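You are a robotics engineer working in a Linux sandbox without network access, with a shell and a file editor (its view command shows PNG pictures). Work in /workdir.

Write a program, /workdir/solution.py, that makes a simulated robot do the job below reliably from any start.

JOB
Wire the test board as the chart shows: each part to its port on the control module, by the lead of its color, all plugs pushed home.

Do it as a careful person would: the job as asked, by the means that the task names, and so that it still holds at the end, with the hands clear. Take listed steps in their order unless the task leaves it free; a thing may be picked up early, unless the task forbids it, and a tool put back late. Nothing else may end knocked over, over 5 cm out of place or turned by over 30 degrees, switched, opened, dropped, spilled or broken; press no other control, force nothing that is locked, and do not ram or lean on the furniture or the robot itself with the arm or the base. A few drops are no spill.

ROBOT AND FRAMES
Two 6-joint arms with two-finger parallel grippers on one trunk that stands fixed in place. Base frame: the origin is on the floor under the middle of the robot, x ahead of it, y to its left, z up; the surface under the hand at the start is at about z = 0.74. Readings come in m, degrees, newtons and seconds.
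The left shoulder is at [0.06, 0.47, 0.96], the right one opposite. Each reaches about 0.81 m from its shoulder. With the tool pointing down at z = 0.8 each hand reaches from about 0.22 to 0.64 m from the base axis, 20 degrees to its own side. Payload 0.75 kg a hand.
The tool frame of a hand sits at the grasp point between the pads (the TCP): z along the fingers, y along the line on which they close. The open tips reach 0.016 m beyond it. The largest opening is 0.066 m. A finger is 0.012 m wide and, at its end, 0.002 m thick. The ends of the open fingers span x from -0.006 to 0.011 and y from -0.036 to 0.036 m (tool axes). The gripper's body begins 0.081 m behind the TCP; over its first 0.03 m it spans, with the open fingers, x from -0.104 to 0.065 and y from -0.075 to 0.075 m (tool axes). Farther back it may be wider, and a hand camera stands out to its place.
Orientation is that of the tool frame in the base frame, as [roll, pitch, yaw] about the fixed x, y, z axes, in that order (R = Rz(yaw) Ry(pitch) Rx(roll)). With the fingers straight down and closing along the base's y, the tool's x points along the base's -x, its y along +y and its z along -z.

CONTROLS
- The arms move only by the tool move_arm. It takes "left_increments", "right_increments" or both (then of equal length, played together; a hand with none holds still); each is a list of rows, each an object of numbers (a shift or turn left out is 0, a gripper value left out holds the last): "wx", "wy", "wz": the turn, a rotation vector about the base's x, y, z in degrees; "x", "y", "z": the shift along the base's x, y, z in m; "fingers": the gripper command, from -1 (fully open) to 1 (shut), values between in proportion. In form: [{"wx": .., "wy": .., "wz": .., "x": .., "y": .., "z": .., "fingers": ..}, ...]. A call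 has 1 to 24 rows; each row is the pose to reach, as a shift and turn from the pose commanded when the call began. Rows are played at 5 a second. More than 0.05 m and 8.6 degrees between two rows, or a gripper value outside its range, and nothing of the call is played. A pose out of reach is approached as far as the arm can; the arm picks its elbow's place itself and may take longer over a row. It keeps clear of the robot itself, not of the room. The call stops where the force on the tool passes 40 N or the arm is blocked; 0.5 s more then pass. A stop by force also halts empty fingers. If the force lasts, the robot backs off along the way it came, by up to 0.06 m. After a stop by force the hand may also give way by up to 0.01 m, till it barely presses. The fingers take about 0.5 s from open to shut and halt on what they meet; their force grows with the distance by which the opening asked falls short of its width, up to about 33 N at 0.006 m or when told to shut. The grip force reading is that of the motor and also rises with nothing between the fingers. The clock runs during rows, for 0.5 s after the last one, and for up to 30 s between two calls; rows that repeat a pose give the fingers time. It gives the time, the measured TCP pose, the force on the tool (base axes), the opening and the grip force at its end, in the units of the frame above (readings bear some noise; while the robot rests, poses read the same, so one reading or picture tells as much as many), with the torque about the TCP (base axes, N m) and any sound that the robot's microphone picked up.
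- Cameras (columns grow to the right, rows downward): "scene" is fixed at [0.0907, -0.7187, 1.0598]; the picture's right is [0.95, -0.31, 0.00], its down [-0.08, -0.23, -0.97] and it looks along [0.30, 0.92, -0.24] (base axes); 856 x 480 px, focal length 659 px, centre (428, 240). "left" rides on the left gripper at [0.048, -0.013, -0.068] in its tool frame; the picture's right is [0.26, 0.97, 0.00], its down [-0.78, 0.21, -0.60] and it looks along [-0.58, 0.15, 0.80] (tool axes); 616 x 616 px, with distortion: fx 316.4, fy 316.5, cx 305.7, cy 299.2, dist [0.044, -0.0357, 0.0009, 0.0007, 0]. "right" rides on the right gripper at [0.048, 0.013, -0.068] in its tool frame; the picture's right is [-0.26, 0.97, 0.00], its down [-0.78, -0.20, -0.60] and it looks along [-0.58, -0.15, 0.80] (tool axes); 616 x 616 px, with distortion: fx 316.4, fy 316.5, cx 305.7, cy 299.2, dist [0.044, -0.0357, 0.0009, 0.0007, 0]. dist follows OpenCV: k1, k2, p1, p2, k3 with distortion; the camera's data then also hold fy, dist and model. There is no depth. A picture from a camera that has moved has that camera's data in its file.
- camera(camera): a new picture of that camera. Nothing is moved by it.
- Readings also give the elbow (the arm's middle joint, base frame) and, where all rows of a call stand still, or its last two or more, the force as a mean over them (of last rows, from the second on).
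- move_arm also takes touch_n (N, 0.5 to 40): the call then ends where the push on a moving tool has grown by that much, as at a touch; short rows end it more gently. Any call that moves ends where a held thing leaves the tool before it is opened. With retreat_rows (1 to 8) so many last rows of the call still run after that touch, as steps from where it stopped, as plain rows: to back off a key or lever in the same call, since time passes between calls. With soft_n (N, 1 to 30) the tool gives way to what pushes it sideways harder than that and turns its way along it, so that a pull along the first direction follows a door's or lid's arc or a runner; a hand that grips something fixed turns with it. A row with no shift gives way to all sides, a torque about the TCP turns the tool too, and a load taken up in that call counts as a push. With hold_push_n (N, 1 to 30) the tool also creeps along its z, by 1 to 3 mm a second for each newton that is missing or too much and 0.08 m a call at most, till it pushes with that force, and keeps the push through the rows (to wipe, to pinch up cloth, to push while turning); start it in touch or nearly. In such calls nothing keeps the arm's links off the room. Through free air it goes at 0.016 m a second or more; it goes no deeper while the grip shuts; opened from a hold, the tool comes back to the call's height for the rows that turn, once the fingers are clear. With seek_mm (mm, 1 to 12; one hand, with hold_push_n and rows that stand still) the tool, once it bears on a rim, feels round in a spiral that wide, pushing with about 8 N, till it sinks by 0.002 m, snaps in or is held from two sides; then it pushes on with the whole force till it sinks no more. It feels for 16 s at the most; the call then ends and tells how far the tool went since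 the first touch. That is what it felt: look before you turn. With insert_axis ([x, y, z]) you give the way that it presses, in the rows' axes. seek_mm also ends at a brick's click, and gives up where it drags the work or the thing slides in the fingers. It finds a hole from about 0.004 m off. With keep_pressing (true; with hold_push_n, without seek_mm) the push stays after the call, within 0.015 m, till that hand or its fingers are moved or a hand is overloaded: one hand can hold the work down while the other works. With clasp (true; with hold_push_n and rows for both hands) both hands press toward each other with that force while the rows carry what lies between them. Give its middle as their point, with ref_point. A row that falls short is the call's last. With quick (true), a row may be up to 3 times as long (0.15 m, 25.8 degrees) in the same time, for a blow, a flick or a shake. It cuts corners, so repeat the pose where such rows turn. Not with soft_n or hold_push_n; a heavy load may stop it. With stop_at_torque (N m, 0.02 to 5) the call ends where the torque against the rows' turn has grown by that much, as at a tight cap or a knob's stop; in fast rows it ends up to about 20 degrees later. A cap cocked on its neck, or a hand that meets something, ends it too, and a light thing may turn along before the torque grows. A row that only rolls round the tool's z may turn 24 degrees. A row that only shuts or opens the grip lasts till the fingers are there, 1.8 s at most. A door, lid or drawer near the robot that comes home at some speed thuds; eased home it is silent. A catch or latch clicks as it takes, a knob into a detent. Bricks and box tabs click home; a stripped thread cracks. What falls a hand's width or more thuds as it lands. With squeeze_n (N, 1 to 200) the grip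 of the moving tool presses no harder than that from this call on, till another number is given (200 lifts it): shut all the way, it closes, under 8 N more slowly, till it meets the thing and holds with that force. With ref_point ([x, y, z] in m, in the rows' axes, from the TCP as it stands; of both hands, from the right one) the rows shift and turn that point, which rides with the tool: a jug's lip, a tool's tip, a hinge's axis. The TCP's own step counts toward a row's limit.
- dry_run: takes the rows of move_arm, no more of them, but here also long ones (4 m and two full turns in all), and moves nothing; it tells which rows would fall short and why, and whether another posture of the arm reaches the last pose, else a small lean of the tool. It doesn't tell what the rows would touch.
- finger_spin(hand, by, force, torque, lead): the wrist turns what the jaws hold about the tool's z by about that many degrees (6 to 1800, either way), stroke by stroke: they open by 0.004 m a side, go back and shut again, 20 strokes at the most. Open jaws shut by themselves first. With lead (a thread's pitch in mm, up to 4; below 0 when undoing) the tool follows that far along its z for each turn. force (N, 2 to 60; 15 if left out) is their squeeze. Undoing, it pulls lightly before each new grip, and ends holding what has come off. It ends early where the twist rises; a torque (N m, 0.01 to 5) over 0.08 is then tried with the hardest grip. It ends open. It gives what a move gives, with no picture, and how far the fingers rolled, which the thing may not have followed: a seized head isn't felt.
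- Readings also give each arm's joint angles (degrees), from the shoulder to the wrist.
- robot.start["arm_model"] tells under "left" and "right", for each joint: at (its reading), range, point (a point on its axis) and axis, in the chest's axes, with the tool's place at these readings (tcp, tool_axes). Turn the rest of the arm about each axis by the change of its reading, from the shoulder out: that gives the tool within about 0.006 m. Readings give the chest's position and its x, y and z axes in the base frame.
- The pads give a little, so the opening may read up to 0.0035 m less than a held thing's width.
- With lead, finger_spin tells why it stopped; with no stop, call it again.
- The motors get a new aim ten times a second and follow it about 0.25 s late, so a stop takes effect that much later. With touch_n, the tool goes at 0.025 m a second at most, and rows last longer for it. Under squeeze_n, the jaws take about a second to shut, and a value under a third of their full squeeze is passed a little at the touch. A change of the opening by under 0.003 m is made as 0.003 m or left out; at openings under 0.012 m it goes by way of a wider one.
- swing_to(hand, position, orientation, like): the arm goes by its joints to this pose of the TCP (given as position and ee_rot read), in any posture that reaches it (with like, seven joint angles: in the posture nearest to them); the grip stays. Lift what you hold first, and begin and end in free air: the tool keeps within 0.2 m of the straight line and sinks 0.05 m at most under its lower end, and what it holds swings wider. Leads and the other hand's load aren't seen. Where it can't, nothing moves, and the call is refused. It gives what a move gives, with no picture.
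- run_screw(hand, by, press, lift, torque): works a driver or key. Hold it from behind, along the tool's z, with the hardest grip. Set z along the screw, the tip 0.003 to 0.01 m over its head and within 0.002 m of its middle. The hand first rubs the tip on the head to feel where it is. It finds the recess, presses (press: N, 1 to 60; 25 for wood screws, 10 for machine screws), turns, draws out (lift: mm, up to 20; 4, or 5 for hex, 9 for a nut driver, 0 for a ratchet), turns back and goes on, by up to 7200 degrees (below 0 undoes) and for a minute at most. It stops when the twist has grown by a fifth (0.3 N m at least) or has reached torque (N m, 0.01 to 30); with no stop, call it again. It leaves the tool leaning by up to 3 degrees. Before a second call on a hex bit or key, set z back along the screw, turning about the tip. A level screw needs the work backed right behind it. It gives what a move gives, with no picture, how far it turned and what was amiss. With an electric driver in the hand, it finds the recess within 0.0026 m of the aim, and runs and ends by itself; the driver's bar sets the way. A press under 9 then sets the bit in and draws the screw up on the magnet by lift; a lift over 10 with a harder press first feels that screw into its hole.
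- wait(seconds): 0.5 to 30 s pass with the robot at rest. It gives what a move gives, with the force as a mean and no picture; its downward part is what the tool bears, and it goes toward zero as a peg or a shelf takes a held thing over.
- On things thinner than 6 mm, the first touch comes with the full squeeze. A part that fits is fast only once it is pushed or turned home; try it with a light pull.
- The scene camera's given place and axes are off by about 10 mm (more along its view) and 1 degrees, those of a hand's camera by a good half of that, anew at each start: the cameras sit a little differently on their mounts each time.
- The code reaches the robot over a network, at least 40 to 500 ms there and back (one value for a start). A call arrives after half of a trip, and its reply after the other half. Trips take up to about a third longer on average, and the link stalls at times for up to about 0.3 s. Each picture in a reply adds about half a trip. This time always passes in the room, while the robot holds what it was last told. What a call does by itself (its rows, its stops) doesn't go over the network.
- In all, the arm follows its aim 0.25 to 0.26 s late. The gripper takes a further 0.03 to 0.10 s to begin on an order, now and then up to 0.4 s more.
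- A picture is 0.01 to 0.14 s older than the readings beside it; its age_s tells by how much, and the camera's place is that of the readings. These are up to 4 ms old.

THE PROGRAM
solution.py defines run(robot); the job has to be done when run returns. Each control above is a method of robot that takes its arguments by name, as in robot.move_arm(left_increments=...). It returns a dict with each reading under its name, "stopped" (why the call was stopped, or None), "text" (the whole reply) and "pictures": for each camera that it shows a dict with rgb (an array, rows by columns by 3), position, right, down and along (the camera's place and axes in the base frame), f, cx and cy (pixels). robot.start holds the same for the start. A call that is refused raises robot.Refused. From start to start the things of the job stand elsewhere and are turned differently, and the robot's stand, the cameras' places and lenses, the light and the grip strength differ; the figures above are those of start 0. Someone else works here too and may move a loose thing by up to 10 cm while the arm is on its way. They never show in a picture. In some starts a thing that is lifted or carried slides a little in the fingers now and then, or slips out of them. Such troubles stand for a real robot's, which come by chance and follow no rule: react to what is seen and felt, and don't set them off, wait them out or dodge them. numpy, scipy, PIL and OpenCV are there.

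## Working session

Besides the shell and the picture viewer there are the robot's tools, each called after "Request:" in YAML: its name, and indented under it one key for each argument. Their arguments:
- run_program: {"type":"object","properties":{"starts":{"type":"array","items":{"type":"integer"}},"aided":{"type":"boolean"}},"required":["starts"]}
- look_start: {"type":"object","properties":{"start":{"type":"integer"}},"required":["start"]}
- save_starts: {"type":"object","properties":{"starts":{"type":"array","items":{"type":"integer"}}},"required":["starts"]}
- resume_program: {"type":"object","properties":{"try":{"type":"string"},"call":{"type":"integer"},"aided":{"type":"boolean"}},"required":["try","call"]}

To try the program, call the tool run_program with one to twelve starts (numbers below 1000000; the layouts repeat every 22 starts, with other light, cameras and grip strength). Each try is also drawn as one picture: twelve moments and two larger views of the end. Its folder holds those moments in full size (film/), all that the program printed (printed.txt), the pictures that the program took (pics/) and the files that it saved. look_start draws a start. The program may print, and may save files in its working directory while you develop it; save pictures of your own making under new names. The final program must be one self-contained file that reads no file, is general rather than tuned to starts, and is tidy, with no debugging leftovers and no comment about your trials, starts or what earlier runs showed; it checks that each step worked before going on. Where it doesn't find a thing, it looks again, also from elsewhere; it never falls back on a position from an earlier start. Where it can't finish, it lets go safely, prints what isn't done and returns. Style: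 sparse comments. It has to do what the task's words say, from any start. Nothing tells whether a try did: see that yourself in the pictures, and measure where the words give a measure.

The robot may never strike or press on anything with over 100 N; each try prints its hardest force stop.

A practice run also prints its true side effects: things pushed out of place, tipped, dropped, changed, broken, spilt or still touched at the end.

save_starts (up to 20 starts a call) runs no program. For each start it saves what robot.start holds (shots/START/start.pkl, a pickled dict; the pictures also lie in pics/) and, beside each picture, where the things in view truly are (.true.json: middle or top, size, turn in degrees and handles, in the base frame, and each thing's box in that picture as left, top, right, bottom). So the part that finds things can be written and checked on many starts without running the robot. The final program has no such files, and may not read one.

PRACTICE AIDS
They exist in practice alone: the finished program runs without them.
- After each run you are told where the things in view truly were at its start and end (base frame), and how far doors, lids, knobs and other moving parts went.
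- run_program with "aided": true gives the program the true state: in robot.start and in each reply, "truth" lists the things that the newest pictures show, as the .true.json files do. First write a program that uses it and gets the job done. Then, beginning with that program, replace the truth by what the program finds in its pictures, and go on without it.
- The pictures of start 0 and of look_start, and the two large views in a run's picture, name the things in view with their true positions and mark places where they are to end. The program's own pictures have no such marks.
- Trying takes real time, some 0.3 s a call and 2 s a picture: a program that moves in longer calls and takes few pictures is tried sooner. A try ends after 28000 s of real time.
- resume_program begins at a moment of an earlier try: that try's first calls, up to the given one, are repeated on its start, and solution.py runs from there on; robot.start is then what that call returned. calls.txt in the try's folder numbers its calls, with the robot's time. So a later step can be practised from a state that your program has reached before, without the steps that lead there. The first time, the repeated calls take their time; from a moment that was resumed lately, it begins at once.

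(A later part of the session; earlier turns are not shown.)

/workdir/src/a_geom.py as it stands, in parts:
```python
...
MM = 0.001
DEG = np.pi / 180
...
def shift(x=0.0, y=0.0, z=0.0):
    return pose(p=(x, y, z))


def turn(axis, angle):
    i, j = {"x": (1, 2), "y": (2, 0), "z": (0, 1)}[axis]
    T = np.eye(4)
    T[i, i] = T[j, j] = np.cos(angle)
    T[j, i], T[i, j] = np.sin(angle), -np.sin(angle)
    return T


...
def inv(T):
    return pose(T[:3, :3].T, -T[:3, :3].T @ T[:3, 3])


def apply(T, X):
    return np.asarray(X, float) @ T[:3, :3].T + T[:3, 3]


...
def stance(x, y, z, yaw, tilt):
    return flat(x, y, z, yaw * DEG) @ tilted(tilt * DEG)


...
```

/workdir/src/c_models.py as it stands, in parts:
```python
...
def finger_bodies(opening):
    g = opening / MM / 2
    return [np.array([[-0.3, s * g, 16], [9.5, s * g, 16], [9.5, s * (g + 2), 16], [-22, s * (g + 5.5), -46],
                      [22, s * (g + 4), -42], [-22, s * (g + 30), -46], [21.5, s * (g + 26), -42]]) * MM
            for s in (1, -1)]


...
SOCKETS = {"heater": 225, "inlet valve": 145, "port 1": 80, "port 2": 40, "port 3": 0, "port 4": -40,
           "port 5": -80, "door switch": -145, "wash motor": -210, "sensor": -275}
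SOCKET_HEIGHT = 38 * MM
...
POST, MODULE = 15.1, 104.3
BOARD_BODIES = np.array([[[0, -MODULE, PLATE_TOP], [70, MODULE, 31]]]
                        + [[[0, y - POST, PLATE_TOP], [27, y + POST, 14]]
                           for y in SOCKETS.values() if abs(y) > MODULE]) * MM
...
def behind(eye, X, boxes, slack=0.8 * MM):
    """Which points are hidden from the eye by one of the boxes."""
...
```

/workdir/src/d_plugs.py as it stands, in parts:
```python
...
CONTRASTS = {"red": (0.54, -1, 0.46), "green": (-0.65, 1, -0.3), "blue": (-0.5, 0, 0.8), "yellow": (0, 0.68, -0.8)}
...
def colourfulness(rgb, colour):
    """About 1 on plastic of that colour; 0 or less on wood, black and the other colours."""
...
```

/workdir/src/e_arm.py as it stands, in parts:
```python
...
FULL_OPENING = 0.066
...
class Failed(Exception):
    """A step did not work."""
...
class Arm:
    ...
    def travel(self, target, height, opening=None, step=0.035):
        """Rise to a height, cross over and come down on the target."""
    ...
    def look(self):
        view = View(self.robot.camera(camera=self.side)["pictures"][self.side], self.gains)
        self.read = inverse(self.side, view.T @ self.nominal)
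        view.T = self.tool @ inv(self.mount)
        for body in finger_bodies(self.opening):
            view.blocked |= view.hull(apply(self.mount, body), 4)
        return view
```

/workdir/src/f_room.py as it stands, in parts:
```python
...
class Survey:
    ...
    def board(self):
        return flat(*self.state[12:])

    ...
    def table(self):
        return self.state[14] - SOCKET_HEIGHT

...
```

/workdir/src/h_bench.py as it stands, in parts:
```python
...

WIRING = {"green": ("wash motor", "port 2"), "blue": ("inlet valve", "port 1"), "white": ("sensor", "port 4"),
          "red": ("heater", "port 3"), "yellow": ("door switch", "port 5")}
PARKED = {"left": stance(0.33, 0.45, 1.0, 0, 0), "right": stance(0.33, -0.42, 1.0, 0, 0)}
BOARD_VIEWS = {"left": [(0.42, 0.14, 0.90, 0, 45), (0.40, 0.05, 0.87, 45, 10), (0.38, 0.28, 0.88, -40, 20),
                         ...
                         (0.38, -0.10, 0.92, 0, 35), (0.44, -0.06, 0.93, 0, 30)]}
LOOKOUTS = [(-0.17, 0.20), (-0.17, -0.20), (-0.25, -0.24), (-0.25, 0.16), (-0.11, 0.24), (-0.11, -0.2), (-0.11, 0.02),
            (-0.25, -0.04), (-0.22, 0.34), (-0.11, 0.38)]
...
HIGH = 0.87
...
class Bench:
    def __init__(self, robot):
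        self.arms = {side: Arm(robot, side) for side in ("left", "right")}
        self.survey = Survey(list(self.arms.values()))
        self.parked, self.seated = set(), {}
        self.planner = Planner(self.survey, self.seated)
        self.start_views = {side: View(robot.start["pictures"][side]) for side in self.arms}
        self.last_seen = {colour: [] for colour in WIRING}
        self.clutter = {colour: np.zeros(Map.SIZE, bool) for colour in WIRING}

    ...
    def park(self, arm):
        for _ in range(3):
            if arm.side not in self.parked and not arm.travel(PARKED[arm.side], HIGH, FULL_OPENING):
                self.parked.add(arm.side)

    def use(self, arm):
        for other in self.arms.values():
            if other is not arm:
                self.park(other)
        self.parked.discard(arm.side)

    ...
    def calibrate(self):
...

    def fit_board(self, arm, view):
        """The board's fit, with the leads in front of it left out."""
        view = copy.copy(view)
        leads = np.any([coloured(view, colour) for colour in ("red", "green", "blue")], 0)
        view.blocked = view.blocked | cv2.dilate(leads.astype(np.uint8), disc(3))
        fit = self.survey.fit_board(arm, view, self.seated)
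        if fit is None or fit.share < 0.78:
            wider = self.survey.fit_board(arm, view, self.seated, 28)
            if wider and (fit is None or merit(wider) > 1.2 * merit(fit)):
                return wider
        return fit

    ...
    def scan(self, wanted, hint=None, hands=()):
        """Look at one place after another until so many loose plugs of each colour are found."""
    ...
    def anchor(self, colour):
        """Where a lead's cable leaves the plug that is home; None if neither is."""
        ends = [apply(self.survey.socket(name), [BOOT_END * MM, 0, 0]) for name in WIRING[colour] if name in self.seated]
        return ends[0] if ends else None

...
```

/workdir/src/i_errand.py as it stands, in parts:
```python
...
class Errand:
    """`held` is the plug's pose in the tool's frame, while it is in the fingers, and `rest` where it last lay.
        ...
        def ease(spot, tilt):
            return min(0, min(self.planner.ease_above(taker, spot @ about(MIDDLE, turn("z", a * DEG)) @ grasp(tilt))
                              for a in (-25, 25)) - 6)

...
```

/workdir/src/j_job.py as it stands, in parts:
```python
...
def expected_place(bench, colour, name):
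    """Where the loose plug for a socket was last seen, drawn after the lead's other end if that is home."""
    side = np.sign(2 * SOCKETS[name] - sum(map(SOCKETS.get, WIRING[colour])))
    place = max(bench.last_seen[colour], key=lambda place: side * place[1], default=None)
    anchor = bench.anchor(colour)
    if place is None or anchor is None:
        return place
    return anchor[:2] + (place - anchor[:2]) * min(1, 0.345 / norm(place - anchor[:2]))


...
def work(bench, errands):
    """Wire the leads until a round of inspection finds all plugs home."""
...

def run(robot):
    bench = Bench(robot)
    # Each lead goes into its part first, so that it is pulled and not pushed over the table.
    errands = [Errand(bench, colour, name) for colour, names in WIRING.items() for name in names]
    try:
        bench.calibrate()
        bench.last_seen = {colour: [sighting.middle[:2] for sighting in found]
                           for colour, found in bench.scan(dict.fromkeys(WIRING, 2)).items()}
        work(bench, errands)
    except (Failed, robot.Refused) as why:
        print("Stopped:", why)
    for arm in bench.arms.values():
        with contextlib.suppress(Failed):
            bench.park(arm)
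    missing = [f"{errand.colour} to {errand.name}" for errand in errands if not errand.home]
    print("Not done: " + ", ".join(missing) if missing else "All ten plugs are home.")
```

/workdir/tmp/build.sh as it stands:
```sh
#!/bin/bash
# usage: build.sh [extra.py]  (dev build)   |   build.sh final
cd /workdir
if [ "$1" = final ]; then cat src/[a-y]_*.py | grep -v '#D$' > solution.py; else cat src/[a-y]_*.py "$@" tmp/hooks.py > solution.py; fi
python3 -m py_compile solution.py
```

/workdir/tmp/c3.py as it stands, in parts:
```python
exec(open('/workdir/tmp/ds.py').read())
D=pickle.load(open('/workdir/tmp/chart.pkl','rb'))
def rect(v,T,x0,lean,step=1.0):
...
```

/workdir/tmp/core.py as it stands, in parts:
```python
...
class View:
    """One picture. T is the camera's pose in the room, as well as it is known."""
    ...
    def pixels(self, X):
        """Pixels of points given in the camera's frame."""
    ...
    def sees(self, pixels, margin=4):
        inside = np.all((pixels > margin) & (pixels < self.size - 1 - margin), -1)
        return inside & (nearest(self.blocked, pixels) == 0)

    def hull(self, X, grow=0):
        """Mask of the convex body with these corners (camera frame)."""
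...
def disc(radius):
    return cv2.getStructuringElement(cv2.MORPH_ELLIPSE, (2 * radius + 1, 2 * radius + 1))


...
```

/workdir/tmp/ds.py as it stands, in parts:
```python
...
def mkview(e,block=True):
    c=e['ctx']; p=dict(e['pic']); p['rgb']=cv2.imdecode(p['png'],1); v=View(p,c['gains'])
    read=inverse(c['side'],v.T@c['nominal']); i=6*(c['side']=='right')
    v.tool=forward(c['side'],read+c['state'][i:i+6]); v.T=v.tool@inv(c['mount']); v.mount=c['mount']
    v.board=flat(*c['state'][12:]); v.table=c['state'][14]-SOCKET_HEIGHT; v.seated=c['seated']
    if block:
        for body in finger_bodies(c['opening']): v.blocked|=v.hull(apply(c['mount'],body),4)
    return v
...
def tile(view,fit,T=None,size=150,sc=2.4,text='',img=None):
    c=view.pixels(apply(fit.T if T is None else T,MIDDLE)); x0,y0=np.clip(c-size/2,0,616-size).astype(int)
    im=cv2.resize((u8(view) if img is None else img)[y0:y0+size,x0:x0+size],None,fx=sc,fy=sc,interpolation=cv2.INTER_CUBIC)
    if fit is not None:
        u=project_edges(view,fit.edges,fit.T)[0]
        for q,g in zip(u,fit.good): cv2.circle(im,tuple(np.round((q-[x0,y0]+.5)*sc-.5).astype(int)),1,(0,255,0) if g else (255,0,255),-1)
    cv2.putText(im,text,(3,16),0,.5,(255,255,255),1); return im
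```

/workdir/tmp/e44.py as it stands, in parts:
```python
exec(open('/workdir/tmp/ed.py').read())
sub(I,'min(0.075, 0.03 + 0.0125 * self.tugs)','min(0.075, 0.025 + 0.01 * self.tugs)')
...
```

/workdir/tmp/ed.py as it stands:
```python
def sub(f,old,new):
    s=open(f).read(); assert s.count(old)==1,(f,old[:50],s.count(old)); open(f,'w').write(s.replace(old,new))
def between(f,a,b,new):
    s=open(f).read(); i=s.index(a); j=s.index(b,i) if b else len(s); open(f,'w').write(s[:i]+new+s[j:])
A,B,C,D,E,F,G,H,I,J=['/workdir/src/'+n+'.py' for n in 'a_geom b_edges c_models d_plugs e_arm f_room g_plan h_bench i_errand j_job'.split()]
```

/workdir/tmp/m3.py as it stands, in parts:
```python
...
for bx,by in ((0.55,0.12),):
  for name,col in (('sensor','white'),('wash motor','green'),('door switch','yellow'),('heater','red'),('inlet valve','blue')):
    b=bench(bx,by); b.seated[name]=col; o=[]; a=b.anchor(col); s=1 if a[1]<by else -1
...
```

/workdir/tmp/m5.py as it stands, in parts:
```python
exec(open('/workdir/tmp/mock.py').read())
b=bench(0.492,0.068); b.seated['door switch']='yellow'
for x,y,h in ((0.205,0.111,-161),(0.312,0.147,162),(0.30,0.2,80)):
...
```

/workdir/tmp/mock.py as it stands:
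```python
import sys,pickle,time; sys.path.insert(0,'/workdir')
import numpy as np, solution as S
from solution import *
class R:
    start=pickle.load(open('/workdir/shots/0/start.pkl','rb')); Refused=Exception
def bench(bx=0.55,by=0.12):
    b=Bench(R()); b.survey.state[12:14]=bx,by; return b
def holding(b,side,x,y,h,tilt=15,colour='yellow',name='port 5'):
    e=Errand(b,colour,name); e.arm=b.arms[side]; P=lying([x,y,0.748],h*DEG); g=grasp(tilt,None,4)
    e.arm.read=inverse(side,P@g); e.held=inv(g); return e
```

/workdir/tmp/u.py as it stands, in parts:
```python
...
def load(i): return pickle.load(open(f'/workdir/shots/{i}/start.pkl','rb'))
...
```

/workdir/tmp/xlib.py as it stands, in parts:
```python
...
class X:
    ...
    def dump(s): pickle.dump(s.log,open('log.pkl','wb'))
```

View /workdir/tmp/v.png

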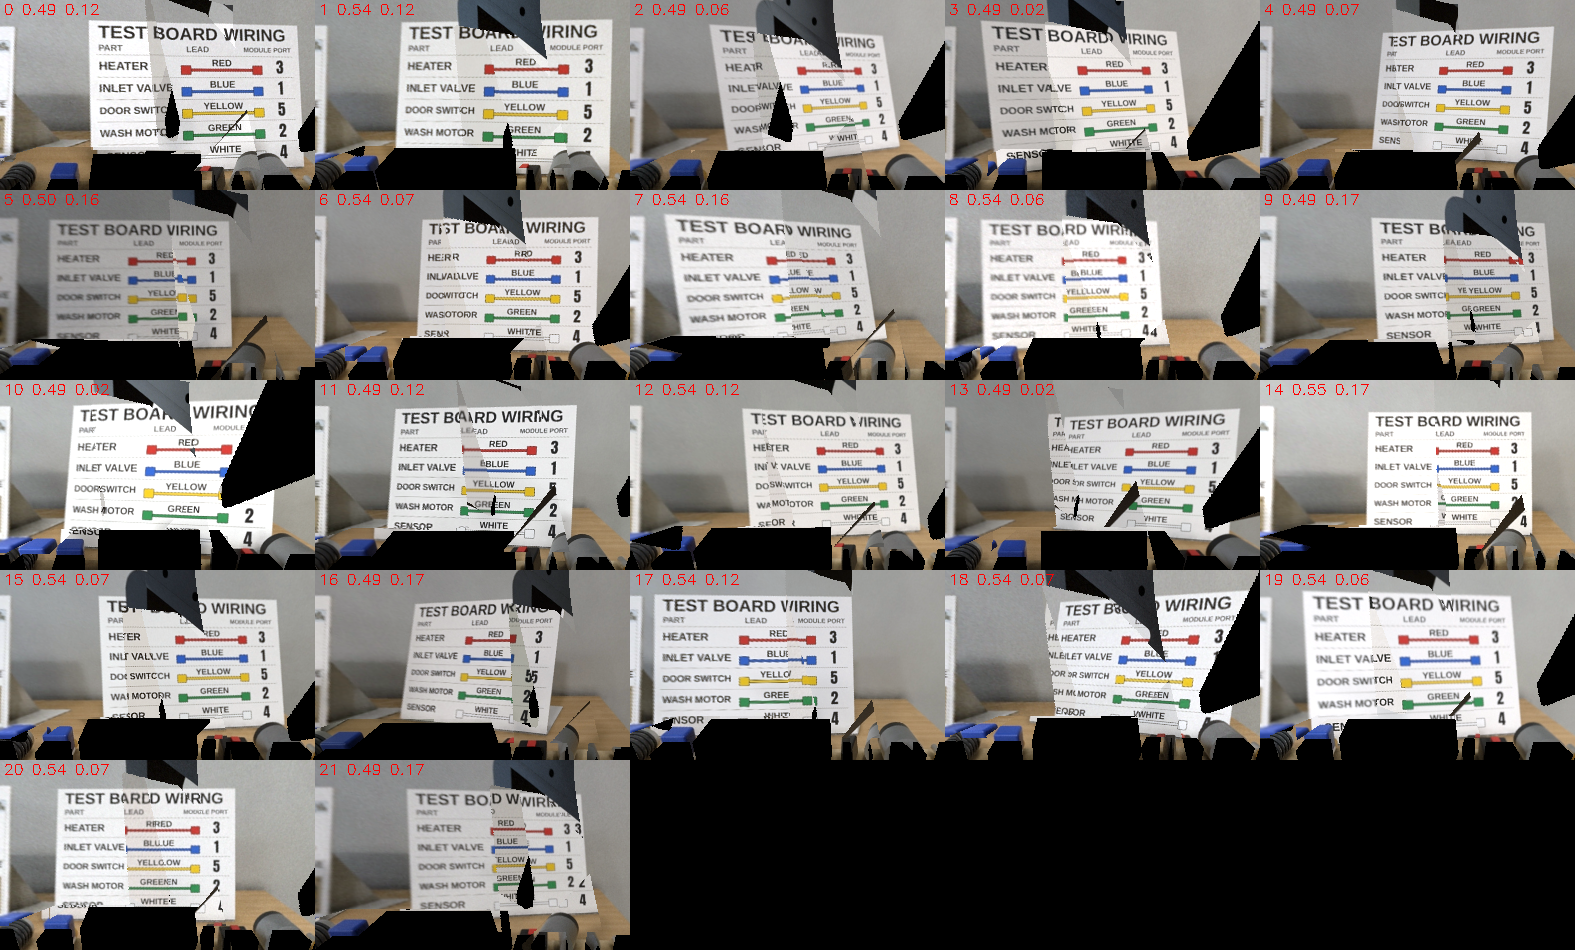

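```bash
cd /workdir && cat > src/d_sheet.py <<'E'

# ---------------------------------------------------------------- the chart
# It leans behind the board. Its rows are in the order of the parts, each with a drawn lead and a port's number.

COLOURS = ("green", "blue", "white", "red", "yellow")  # The order of work: as a rule, from the board outward.
PARTS = [name for name, y in SOCKETS.items() if abs(y) > MODULE]
CHART = shift(0.138, 0, -SOCKET_HEIGHT) @ turn("y", 30 * DEG)
NUMERALS = """
...##.. ..###.. ..###.. ....##. .#####.
..###.. .##.##. .##.##. ...###. .##....
.####.. ....##. ....##. ..####. .####..
...##.. ...###. ...##.. .##.##. .##.##.
...##.. ..###.. ....##. .#####. ....##.
...##.. .###... .##.##. ....##. .##.##.
...##.. .#####. ..###.. ....##. ..###..
"""


def chart_image(view, board):
    """The chart's plane from the front, a pixel to the millimetre, and where the camera sees it."""
    up, left = np.mgrid[290:-30:-1, 120:-380:-1] * MM
    u = view.pixels(apply(board @ CHART, np.dstack([0 * up, left, up])))
    return cv2.remap(view.rgb, np.float32(u), None, cv2.INTER_LINEAR), view.sees(u)


def read_numeral(ink, slant):
    """The numeral that a blot of ink is most like, and how much so."""
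    rows, columns = np.nonzero(ink)
    columns = columns - slant * rows
    shapes = np.array([[[c == "#" for c in row] for row in line.split()] for line in NUMERALS.split("\n")[1:-1]])
    height, likeness = np.ptp(rows) + 1, []
    for shape in np.float32(shapes.swapaxes(0, 1)):
        shape = cv2.GaussianBlur(cv2.resize(shape, (21, 21), interpolation=cv2.INTER_NEAREST), (0, 0), 1)
        middle = np.average(np.arange(21), weights=shape.sum(0)) + 0.5
        blot = np.histogram2d((rows - rows.min() + 0.5) / height * 21, (columns - columns.mean()) / height * 26 + middle,
                              21, [[0, 21]] * 2)[0]
        likeness.append(np.corrcoef(cv2.GaussianBlur(blot, (0, 0), 1).ravel(), shape.ravel())[0, 1])
    note("   numeral", np.round(likeness, 2).tolist())  #D
    return int(np.argmax(likeness)) + 1, max(likeness)


def read_chart(view, board):
    """The part and the port for each colour, given the board's pose in the camera's frame; None if it is unclear."""
    rgb, seen = chart_image(view, board)
    grey = cv2.GaussianBlur(rgb.max(2), (0, 0), 0.6)
    ink = (grey < 0.62 * cv2.morphologyEx(grey, cv2.MORPH_CLOSE, disc(9))) | ~seen
    _, labels, stats, centres = cv2.connectedComponentsWithStats(np.uint8(ink))
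    blots = [i for i, (_, _, width, height, _) in enumerate(stats) if 19 < height < 40 and 5 < width < 28]
    beside = {}
    for colour in CONTRASTS:
        squares = cv2.erode(np.uint8((colourfulness(rgb, colour) > 0.42) & seen), disc(4))
        for square in cv2.connectedComponentsWithStats(squares)[3][1:]:
            beside.update({i: colour for i in blots if np.all(np.abs(centres[i] - square - [43, -2]) < [15, 15])})
    note("  chart", len(blots), beside)  #D
    if sorted(beside.values()) != sorted(CONTRASTS):
        return None
    line = np.polyfit(*centres[list(beside)].T[::-1], 1)
    column = sorted((i for i in blots if abs(np.polyval(line, centres[i, 1]) - centres[i, 0]) < 6), key=lambda i: centres[i, 1])
    for first in range(len(column) - 4):
        rows = column[first:first + 5]
        if set(beside) < set(rows) and np.ptp(np.diff(centres[rows, 1])) < 12:
            numbers, likeness = zip(*(read_numeral(labels == i, line[0]) for i in rows))
            if len(set(numbers)) == 5 and min(likeness) > 0.6:
                wiring = {beside.get(i, "white"): (part, f"port {n}") for i, part, n in zip(rows, PARTS, numbers)}
                return {colour: wiring[colour] for colour in COLOURS}
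    return None
E
cat > tmp/c4.py <<'E'
exec(open('/workdir/tmp/ds.py').read()); exec(open('/workdir/src/d_sheet.py').read())
import sys,time,collections
D=pickle.load(open(sys.argv[1] if len(sys.argv)>1 else '/workdir/tmp/chart.pkl','rb'))
TRUE={"green": ("wash motor", "port 2"), "blue": ("inlet valve", "port 1"), "white": ("sensor", "port 4"),"red": ("heater", "port 3"), "yellow": ("door switch", "port 5")}
N=[]
def note(*a): N.append(a)
res=collections.Counter(); L=[]; ims=[]
for k,(r,s,e,T,c) in enumerate(D):
    N.clear(); v=mkview(e); w=read_chart(v,T)
    kind='ok' if w==TRUE else 'WRONG' if w else 'numeral' if len(N)>1 else 'four' if len(N[0][2])==4 else 'none'
    res[kind]+=1
    if len(N)==6: L.append([n[1] for n in N[1:]])
    if kind in('WRONG','numeral','four') or (kind=='none' and len(sys.argv)>1):
        print(k,r,s,kind,N[0][1:],[n[1] for n in N[1:]])
        im,ok=chart_image(v,T); im=cv2.resize(np.uint8(np.clip(im*ok[...,None],0,255))[...,::-1],None,fx=.6,fy=.6,interpolation=cv2.INTER_AREA); cv2.putText(im,str(k),(3,14),0,.5,(0,0,255),1); ims.append(im)
print(res); L=np.array(L); np.set_printoptions(precision=2,suppress=True); print(L.mean(0)); print(L.min(0)); 
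own=L[:,range(5),[2,0,4,1,3]]; M=L.copy(); M[:,range(5),[2,0,4,1,3]]=-1; print('margin',(own-M.max(2)).min(0))
if ims:
    ims=ims[:25]; ims+=[np.zeros_like(ims[0])]*(-len(ims)%5); cv2.imwrite('/workdir/tmp/v.png',np.vstack([np.hstack(ims[i:i+5]) for i in range(0,len(ims),5)]))
E
time python3 tmp/c4.py | cut -c1-250
```

```text
19 020_start23 right four (12, {29: 'red', 50: 'green', 35: 'blue', 44: 'yellow'}) []
55 022_start45 right four (11, {20: 'red', 43: 'green', 28: 'blue', 36: 'yellow'}) []
73 026_start66 right four (13, {36: 'red', 62: 'green', 42: 'blue', 55: 'yellow'}) []
76 026_start67 right four (14, {36: 'red', 60: 'green', 42: 'blue', 53: 'yellow'}) []
165 029_start2 right four (13, {36: 'red', 114: 'green', 77: 'blue', 100: 'yellow'}) []
184 030_start1 right four (14, {35: 'red', 81: 'green', 50: 'blue', 73: 'yellow'}) []
224 031_start111 right four (12, {27: 'red', 63: 'green', 33: 'blue', 58: 'yellow'}) []
227 031_start112 right numeral (9, {19: 'red', 39: 'green', 23: 'blue', 31: 'yellow'}) [[0.69, 0.66, 0.83, 0.42, 0.48], [0.83, 0.43, 0.45, 0.49, 0.22], [0.74, 0.51, 0.61, 0.52, 0.72], [0.71, 0.79, 0.67, 0.42, 0.39], [0.75, 0.46, 0.5, 0.75, 0.43]]
Counter({'none': 191, 'ok': 57, 'four': 7, 'numeral': 1})
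[[0.62 0.72 0.88 0.47 0.54]
 [0.88 0.49 0.51 0.53 0.3 ]
 [0.61 0.53 0.65 0.51 0.82]
 [0.66 0.82 0.67 0.43 0.43]
 [0.72 0.47 0.52 0.8  0.5 ]]
[[0.48 0.65 0.8  0.4  0.47]
 [0.83 0.41 0.43 0.47 0.22]
 [0.45 0.46 0.56 0.39 0.72]
 [0.54 0.76 0.61 0.35 0.35]
 [0.65 0.4  0.47 0.75 0.43]]
margin [ 0.06  0.26 -0.02  0.01  0.  ]
real	0m19.756s
user	0m19.034s
sys	0m2.073s
```

View /workdir/tmp/v.png

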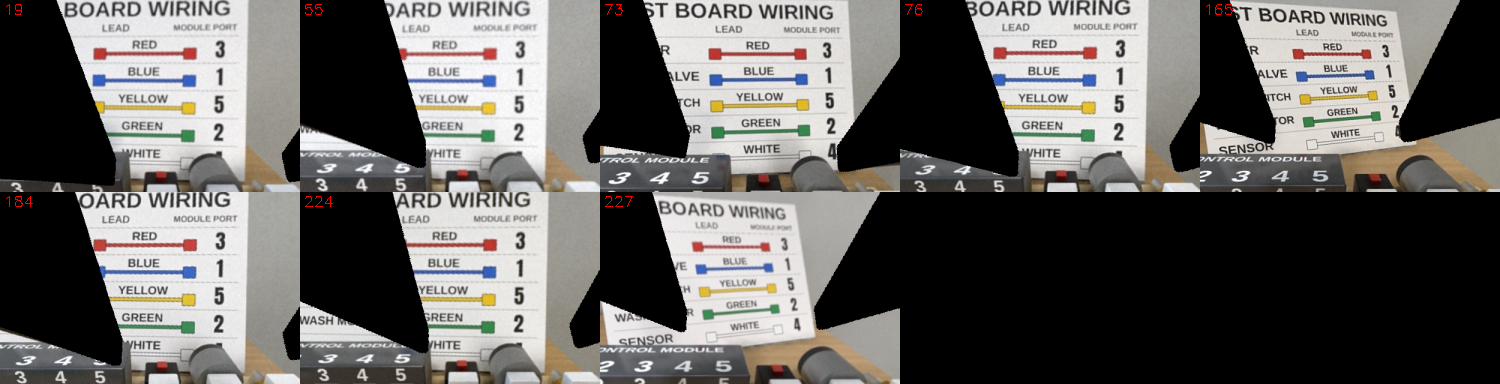

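```bash
cd /workdir && cat > tmp/c5.py <<'E'
exec(open('/workdir/tmp/ds.py').read()); exec(open('/workdir/src/d_sheet.py').read())
D=pickle.load(open('/workdir/tmp/chart.pkl','rb'))
G=[]
def read_numeral(ink,slant):
    rows,columns=np.nonzero(ink); columns=columns-slant*rows
    G.append((rows,columns)); return len(G)%5,1
for r,s,e,T,c in D:
    if s=='right': read_chart(mkview(e),T)
pickle.dump(G,open('/workdir/tmp/glyphs.pkl','wb')); print(len(G))
E
python3 tmp/c5.py; cat > tmp/c6.py <<'E'
import pickle,numpy as np,cv2
G=pickle.load(open('/workdir/tmp/glyphs.pkl','rb'))
def norm(rows,columns,H,W):
    return np.histogram2d(np.repeat(rows,9)+np.tile(np.repeat([-1/3,0,1/3],3),len(rows)),np.repeat(columns,9)+np.tile([-1/3,0,1/3],3*len(rows)),(H,W))[0]
for H,W in((9,6),(10,6),(11,7)):
    B=np.array([norm(*g,H,W) for g in G]); B/=np.percentile(B,92,axis=(1,2),keepdims=True)
    B=B.reshape(-1,5,H,W)[:,[1,3,0,4,2]]; M=B.mean(0)>0.5
    for r in range(H): print(' '.join(''.join('#' if c else '.' for c in M[d,r]) for d in range(5)))
    C=np.array([[[np.corrcoef(b.ravel(),m.ravel())[0,1] for m in M] for b in bs] for bs in B])
    own=C[:,range(5),range(5)].copy(); C[:,range(5),range(5)]=-1
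    print(own.min(0).round(2),(own-C.max(2)).min(0).round(2),C.max((0,2)).round(2))
E
python3 tmp/c6.py
```

```text
265
..#### .####. .####. ..###. #####.
###### ###### ###### ..###. ####..
..#### ##..## ...### .####. ###...
..#### ...### ...### .####. #####.
..#### ...##. ...### .#.##. .#.###
..#### ..##.. ...### ##.### ....##
..#### .##... ##..## ###### ##..##
..#### #####. ###### ###### ######
..#### ###### .####. ...##. .####.
[0.73 0.81 0.76 0.72 0.75] [0.35 0.41 0.31 0.33 0.3 ] [0.5  0.48 0.55 0.4  0.49]
..#### .####. .####. ..###. #####.
###### ###### ###### ..###. #####.
.##### ##.### ##.### .####. ###...
..#### ##..## ...### .####. #####.
..#### ...### ...##. .####. ######
..#### ..###. ...### ##.##. ....##
..#### ..##.. ....## ##.### ....##
..#### .##... ##..## ###### ##..##
..#### ###### ###### ..#### ######
..#### ###### .####. ...##. .####.
[0.74 0.76 0.74 0.74 0.73] [0.31 0.28 0.31 0.35 0.32] [0.46 0.52 0.49 0.4  0.54]
...###. .#####. .#####. ..####. .#####.
####### ####### ####### ..####. ######.
####### ###.### ###.### ..####. ###....
..##### ###.### ....### .#####. ######.
..##### ....### ...###. .#####. #######
...#### ...###. ...###. .##.##. .#..###
..##### ..###.. ....### ##..##. ....###
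..##### .###... ##..### ####### ##..###
..##### .###... ###.### ####### ###.###
...#### ####### ####### ...#### ######.
...###. ####### .#####. ....##. .####..
[0.71 0.79 0.74 0.77 0.72] [0.33 0.41 0.29 0.39 0.3 ] [0.43 0.44 0.54 0.44 0.48]
```

```bash
cd /workdir && cat > tmp/e45.py <<'E'
exec(open('/workdir/tmp/ed.py').read())
S='/workdir/src/d_sheet.py'
between(S,'NUMERALS = ','def chart_image','''NUMERALS = """
..#### .####. .####. ..###. #####.
###### ###### ###### ..###. ####..
..#### ##..## ...### .####. ###...
..#### ...### ...### .####. #####.
..#### ...##. ...### .#.##. .#.###
..#### ..##.. ...### ##.### ....##
..#### .##... ##..## ###### ##..##
..#### #####. ###### ###### ######
..#### ###### .####. ...##. .####.
"""


''')
between(S,'def read_numeral','def read_chart','''def read_numeral(ink, slant):
    """The numeral that a blot of ink is most like, and how much so."""
    shapes = np.reshape([c == "#" for c in NUMERALS if c in "#."], (9, 5, 6))
    rows, columns = np.nonzero(ink.repeat(3, 0).repeat(3, 1))
    blot = np.histogram2d(rows, columns - slant * rows, (9, 6))[0]
    likeness = [np.corrcoef(blot.ravel(), shapes[:, k].ravel())[0, 1] for k in range(5)]
    note("   numeral", np.round(likeness, 2).tolist())  #D
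    return int(np.argmax(likeness)) + 1, max(likeness)


''')
E
python3 tmp/e45.py; python3 tmp/c4.py | tail -13 | cut -c1-200; tmp/build.sh
cat > tmp/c7.py <<'E'
exec(open('/workdir/tmp/mock.py').read())
D=pickle.load(open('/workdir/tmp/chart.pkl','rb'))
rng=np.random.default_rng(0)
b=bench()
views={}
for side,arm in b.arms.items():
    v=View(R.start['pictures'][side])
    for body in finger_bodies(0.066): v.blocked|=v.hull(apply(arm.nominal,body),14)
    v.blocked[540:]=1
    views[side]=v
boxes=np.r_[BOARD_BODIES,np.array([[[27,-240,-26],[100,-180,32]],[[27,-165,-26],[70,-125,25]]])*MM]
charts=[(yd,dx) for yd in np.arange(-280,-99,20) for dx in (-25,0,25)]
def strip(yd,dx): return apply(shift(dx*MM)@CHART,np.array([[0,yd+a,s] for a in (-14,14,56) for s in range(20,235,15) if a<50 or s>30])*MM)
X=[strip(*c) for c in charts]
out=[]
for x,y,z,yaw,tilt in itertools.product((-0.14,-0.10,-0.06),np.arange(-0.30,-0.05,0.03),(0.14,0.18,0.22),(0,),(30,40,50,60)):
  for side,arm in b.arms.items():
    T=stance(x,y,z,yaw,tilt); cam=T@inv(arm.nominal); v=views[side]
    ok=np.array([v.sees(v.pixels(apply(inv(cam),P)),12).all() and not behind(cam[:3,3],P,boxes).any() for P in X])
    if ok.mean()>0.45:
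        reach=[]
        for bx,by in itertools.product((.492,.542),(.02,.07,.12,.17)):
            b.survey.state[12:14]=bx,by; reach.append(int(b.planner.ease(arm,b.survey.board@T)>2))
        out.append((round(ok.mean(),2),side,x,round(y,2),z,tilt,''.join(map(str,reach)),''.join(str(k) for k in ok.reshape(-1,3).sum(1))))
for side in ('right','left'):
    for o in sorted((o for o in out if o[1]==side and o[6].count('1')>=3),reverse=True)[:22]: print(*o)
E
python3 tmp/c7.py
```

```text
224 031_start111 right four (12, {27: 'red', 63: 'green', 33: 'blue', 58: 'yellow'}) []
Counter({'none': 191, 'ok': 58, 'four': 7})
[[ 0.39  0.47  0.88  0.33  0.39]
 [ 0.87  0.24  0.41  0.27  0.03]
 [ 0.01  0.07  0.42  0.34  0.83]
 [ 0.2   0.88  0.39 -0.01  0.05]
 [ 0.29 -0.11  0.21  0.85  0.11]]
[[ 0.31  0.4   0.75  0.05  0.3 ]
 [ 0.7   0.12  0.27  0.04 -0.07]
 [-0.13 -0.06  0.3   0.2   0.74]
 [ 0.05  0.81  0.29 -0.13 -0.01]
 [ 0.15 -0.25  0.15  0.73 -0.03]]
margin [0.28 0.31 0.28 0.41 0.35]
0.57 right -0.06 -0.12 0.22 50 11111110 0111123332
0.57 right -0.06 -0.12 0.22 40 11101110 0111123332
0.57 right -0.06 -0.12 0.22 30 11101100 0111123332
0.57 right -0.1 -0.12 0.22 40 11111110 1111113332
0.57 right -0.1 -0.12 0.22 30 11101110 1111113332
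0.53 right -0.06 -0.06 0.22 40 11001100 0000133333
0.53 right -0.06 -0.06 0.22 30 11001000 0000133333
0.53 right -0.06 -0.09 0.22 40 11101100 0001123333
0.53 right -0.06 -0.09 0.22 30 11001100 0001123333
0.53 right -0.06 -0.12 0.18 40 11111110 0111123331
0.5 right -0.06 -0.09 0.22 50 11101110 0011123322
0.5 right -0.06 -0.12 0.18 30 11101110 0011123331
0.5 right -0.1 -0.09 0.22 40 11101110 0011123322
0.5 right -0.1 -0.09 0.22 30 11101100 0011123322
0.47 right -0.06 -0.06 0.18 40 11001100 0000133322
0.47 right -0.06 -0.09 0.18 40 11101110 0001123322
0.47 right -0.06 -0.09 0.18 30 11101100 0001123322
0.47 right -0.1 -0.06 0.22 40 11101100 0001123322
0.47 right -0.1 -0.06 0.22 30 11001100 0001123322
0.47 right -0.1 -0.15 0.22 40 11111111 2111113310
0.47 right -0.14 -0.09 0.22 30 11101110 0111122222
0.47 right -0.14 -0.12 0.22 30 11111110 1111112222
0.53 left -0.06 -0.18 0.22 50 00110001 0011113333
0.53 left -0.1 -0.18 0.22 40 00110001 0011113333
0.47 left -0.06 -0.15 0.22 50 00110011 0001113332
0.47 left -0.06 -0.15 0.22 40 00110001 0000113333
0.47 left -0.1 -0.15 0.22 40 00110011 0001113332
0.47 left -0.1 -0.15 0.22 30 00110001 0001113332
```

```bash
cd /workdir && sed -i 's/itertools.product((-0.14,-0.10,-0.06),np.arange(-0.30,-0.05,0.03),(0.14,0.18,0.22),(0,),(30,40,50,60))/itertools.product((-0.09,-0.05,-0.01),np.arange(-0.27,-0.05,0.03),(0.22,0.26,0.30),(0,),(25,35,45,55))/; s/\[:22\]/[:16]/' tmp/c7.py && python3 tmp/c7.py
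```

```text
0.8 right -0.09 -0.12 0.3 35 11101100 2222223333
0.8 right -0.09 -0.12 0.3 25 11001100 2222223333
0.77 right -0.05 -0.12 0.3 35 11001100 1222223333
0.77 right -0.05 -0.12 0.3 25 11001000 1222223333
0.7 right -0.05 -0.12 0.26 35 11101100 0222223332
0.7 right -0.05 -0.12 0.26 25 11001000 0222223332
0.7 right -0.09 -0.09 0.3 35 11001100 0122223333
0.7 right -0.09 -0.09 0.3 25 11001000 0122223333
0.67 right -0.01 -0.12 0.3 35 11001000 0122223332
0.67 right -0.05 -0.09 0.3 35 11001000 0022223333
0.67 right -0.05 -0.15 0.3 35 11101100 3222223310
0.67 right -0.05 -0.15 0.3 25 11001100 3222223310
0.67 right -0.09 -0.12 0.3 45 11101110 2111123333
0.67 right -0.09 -0.15 0.3 35 11101110 2222223320
0.67 right -0.09 -0.15 0.3 25 11101100 2222223320
0.63 right -0.01 -0.15 0.3 35 11001100 3222223300
0.53 left -0.01 -0.15 0.22 45 00110001 0000223333
0.53 left -0.09 -0.18 0.22 45 00110001 0011113333
0.5 left -0.05 -0.15 0.26 45 00110001 0001113333
0.5 left -0.09 -0.15 0.3 45 00110001 0001113333
0.5 left -0.09 -0.15 0.26 45 00110011 0001113333
0.5 left -0.09 -0.15 0.26 35 00110001 0001113333
0.47 left -0.05 -0.12 0.26 35 00110001 0000023333
0.47 left -0.05 -0.15 0.22 45 00110001 0000113333
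0.47 left -0.05 -0.15 0.22 35 00110001 0000113333
0.47 left -0.09 -0.12 0.3 45 00110011 0000113333
0.47 left -0.09 -0.12 0.3 35 00110001 0000023333
0.47 left -0.09 -0.15 0.22 45 00110011 0001113332
0.47 left -0.09 -0.15 0.22 35 00110001 0001113332
```

```bash
cd /workdir && grep -n WIRING src/* | cut -c1-170 && cat > tmp/e46.py <<'E'
exec(open('/workdir/tmp/ed.py').read())
between(H,'WIRING = {','PARKED = ','')
sub(H,'LOOKOUTS = [','''CHART_VIEWS = [(-0.07, -0.13, 0.28, 0, 35), (-0.05, -0.15, 0.22, 0, 45), (-0.07, -0.20, 0.26, 0, 40),
               (-0.07, -0.08, 0.26, 0, 40), (-0.05, -0.24, 0.22, 0, 45), (-0.10, -0.16, 0.18, 0, 50),
               (-0.05, -0.28, 0.20, 25, 45), (-0.05, -0.08, 0.24, -15, 42)]
LOOKOUTS = [''')
sub(H,'self.parked, self.seated = set(), {}','self.parked, self.seated, self.wiring = set(), {}, None')
sub(H,'''    def fit_board(self, arm, view):''','''    def read_wiring(self):
        for side, place in itertools.product(("right", "left"), CHART_VIEWS):
            arm, T = self.arms[side], self.survey.board @ stance(*place)
            if self.planner.ease(arm, T) > 2:
                self.use(arm)
                arm.travel(T, HIGH, FULL_OPENING)
                view = arm.look()
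                self.wiring = read_chart(view, inv(view.T) @ self.survey.board)
                note("wiring", side, CHART_VIEWS.index(place), self.wiring)  #D
                if self.wiring:
                    return
        raise Failed("the chart could not be read")

    def fit_board(self, arm, view):''')
sub(H,'for name in WIRING[colour] if','for name in self.wiring[colour] if')
for f in (H,I):
    s=open(f).read().replace('WIRING','COLOURS'); open(f,'w').write(s)
s=open(J).read().replace('WIRING[colour]','bench.wiring[colour]'); open(J,'w').write(s)
between(J,'def run(robot):',None,'''def run(robot):
    bench, errands = Bench(robot), []
    try:
        bench.calibrate()
        bench.read_wiring()
        # Each lead goes into its part first, so that it is pulled and not pushed over the table.
        errands = [Errand(bench, colour, name) for colour, names in bench.wiring.items() for name in names]
        bench.last_seen = {colour: [sighting.middle[:2] for sighting in found]
                           for colour, found in bench.scan(dict.fromkeys(COLOURS, 2)).items()}
        work(bench, errands)
    except (Failed, robot.Refused) as why:
        print("Stopped:", why)
    for arm in bench.arms.values():
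        with contextlib.suppress(Failed):
            bench.park(arm)
    missing = [f"{errand.colour} to {errand.name}" for errand in errands if not errand.home] if errands else ["any lead"]
    print("Not done: " + ", ".join(missing) if missing else "All ten plugs are home.")
''')
E
python3 tmp/e46.py; grep -n WIRING src/*; cat > tmp/charttest.py <<'E'

def run(robot):
    bench=Bench(robot); bench.calibrate(); out=[]
    for side,k in itertools.product(("right","left"),range(len(CHART_VIEWS))):
        arm,T=bench.arms[side],bench.survey.board@stance(*CHART_VIEWS[k])
        if bench.planner.ease(arm,T)>2:
            bench.use(arm); st=arm.travel(T,HIGH,FULL_OPENING); view=arm.look()
            w=read_chart(view,inv(view.T)@bench.survey.board); note("wiring",side,k,w)
            out.append(side[0]+str(k)+('+' if w else '-')+('!' if st else ''))
    print(' '.join(out))
E
tmp/build.sh tmp/charttest.py
```

```text
src/h_bench.py:4:WIRING = {"green": ("wash motor", "port 2"), "blue": ("inlet valve", "port 1"), "white": ("sensor", "port 4"),
src/h_bench.py:27:        self.last_seen = {colour: [] for colour in WIRING}
src/h_bench.py:28:        self.clutter = {colour: np.zeros(Map.SIZE, bool) for colour in WIRING}
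src/h_bench.py:107:        return {colour: coloured(view, colour) & free & (wood | (colour != "white")) for colour in WIRING}
src/h_bench.py:191:        ends = [apply(self.survey.socket(name), [BOOT_END * MM, 0, 0]) for name in WIRING[colour] if name in self.seated]
src/i_errand.py:140:                   for colour in WIRING if colour != self.colour]
src/j_job.py:6:    side = np.sign(2 * SOCKETS[name] - sum(map(SOCKETS.get, WIRING[colour])))
src/j_job.py:17:    side = np.sign(SOCKETS[errand.name] - SOCKETS[WIRING[colour][1]])
src/j_job.py:68:    errands = [Errand(bench, colour, name) for colour, names in WIRING.items() for name in names]
src/j_job.py:72:                           for colour, found in bench.scan(dict.fromkeys(WIRING, 2)).items()}
```

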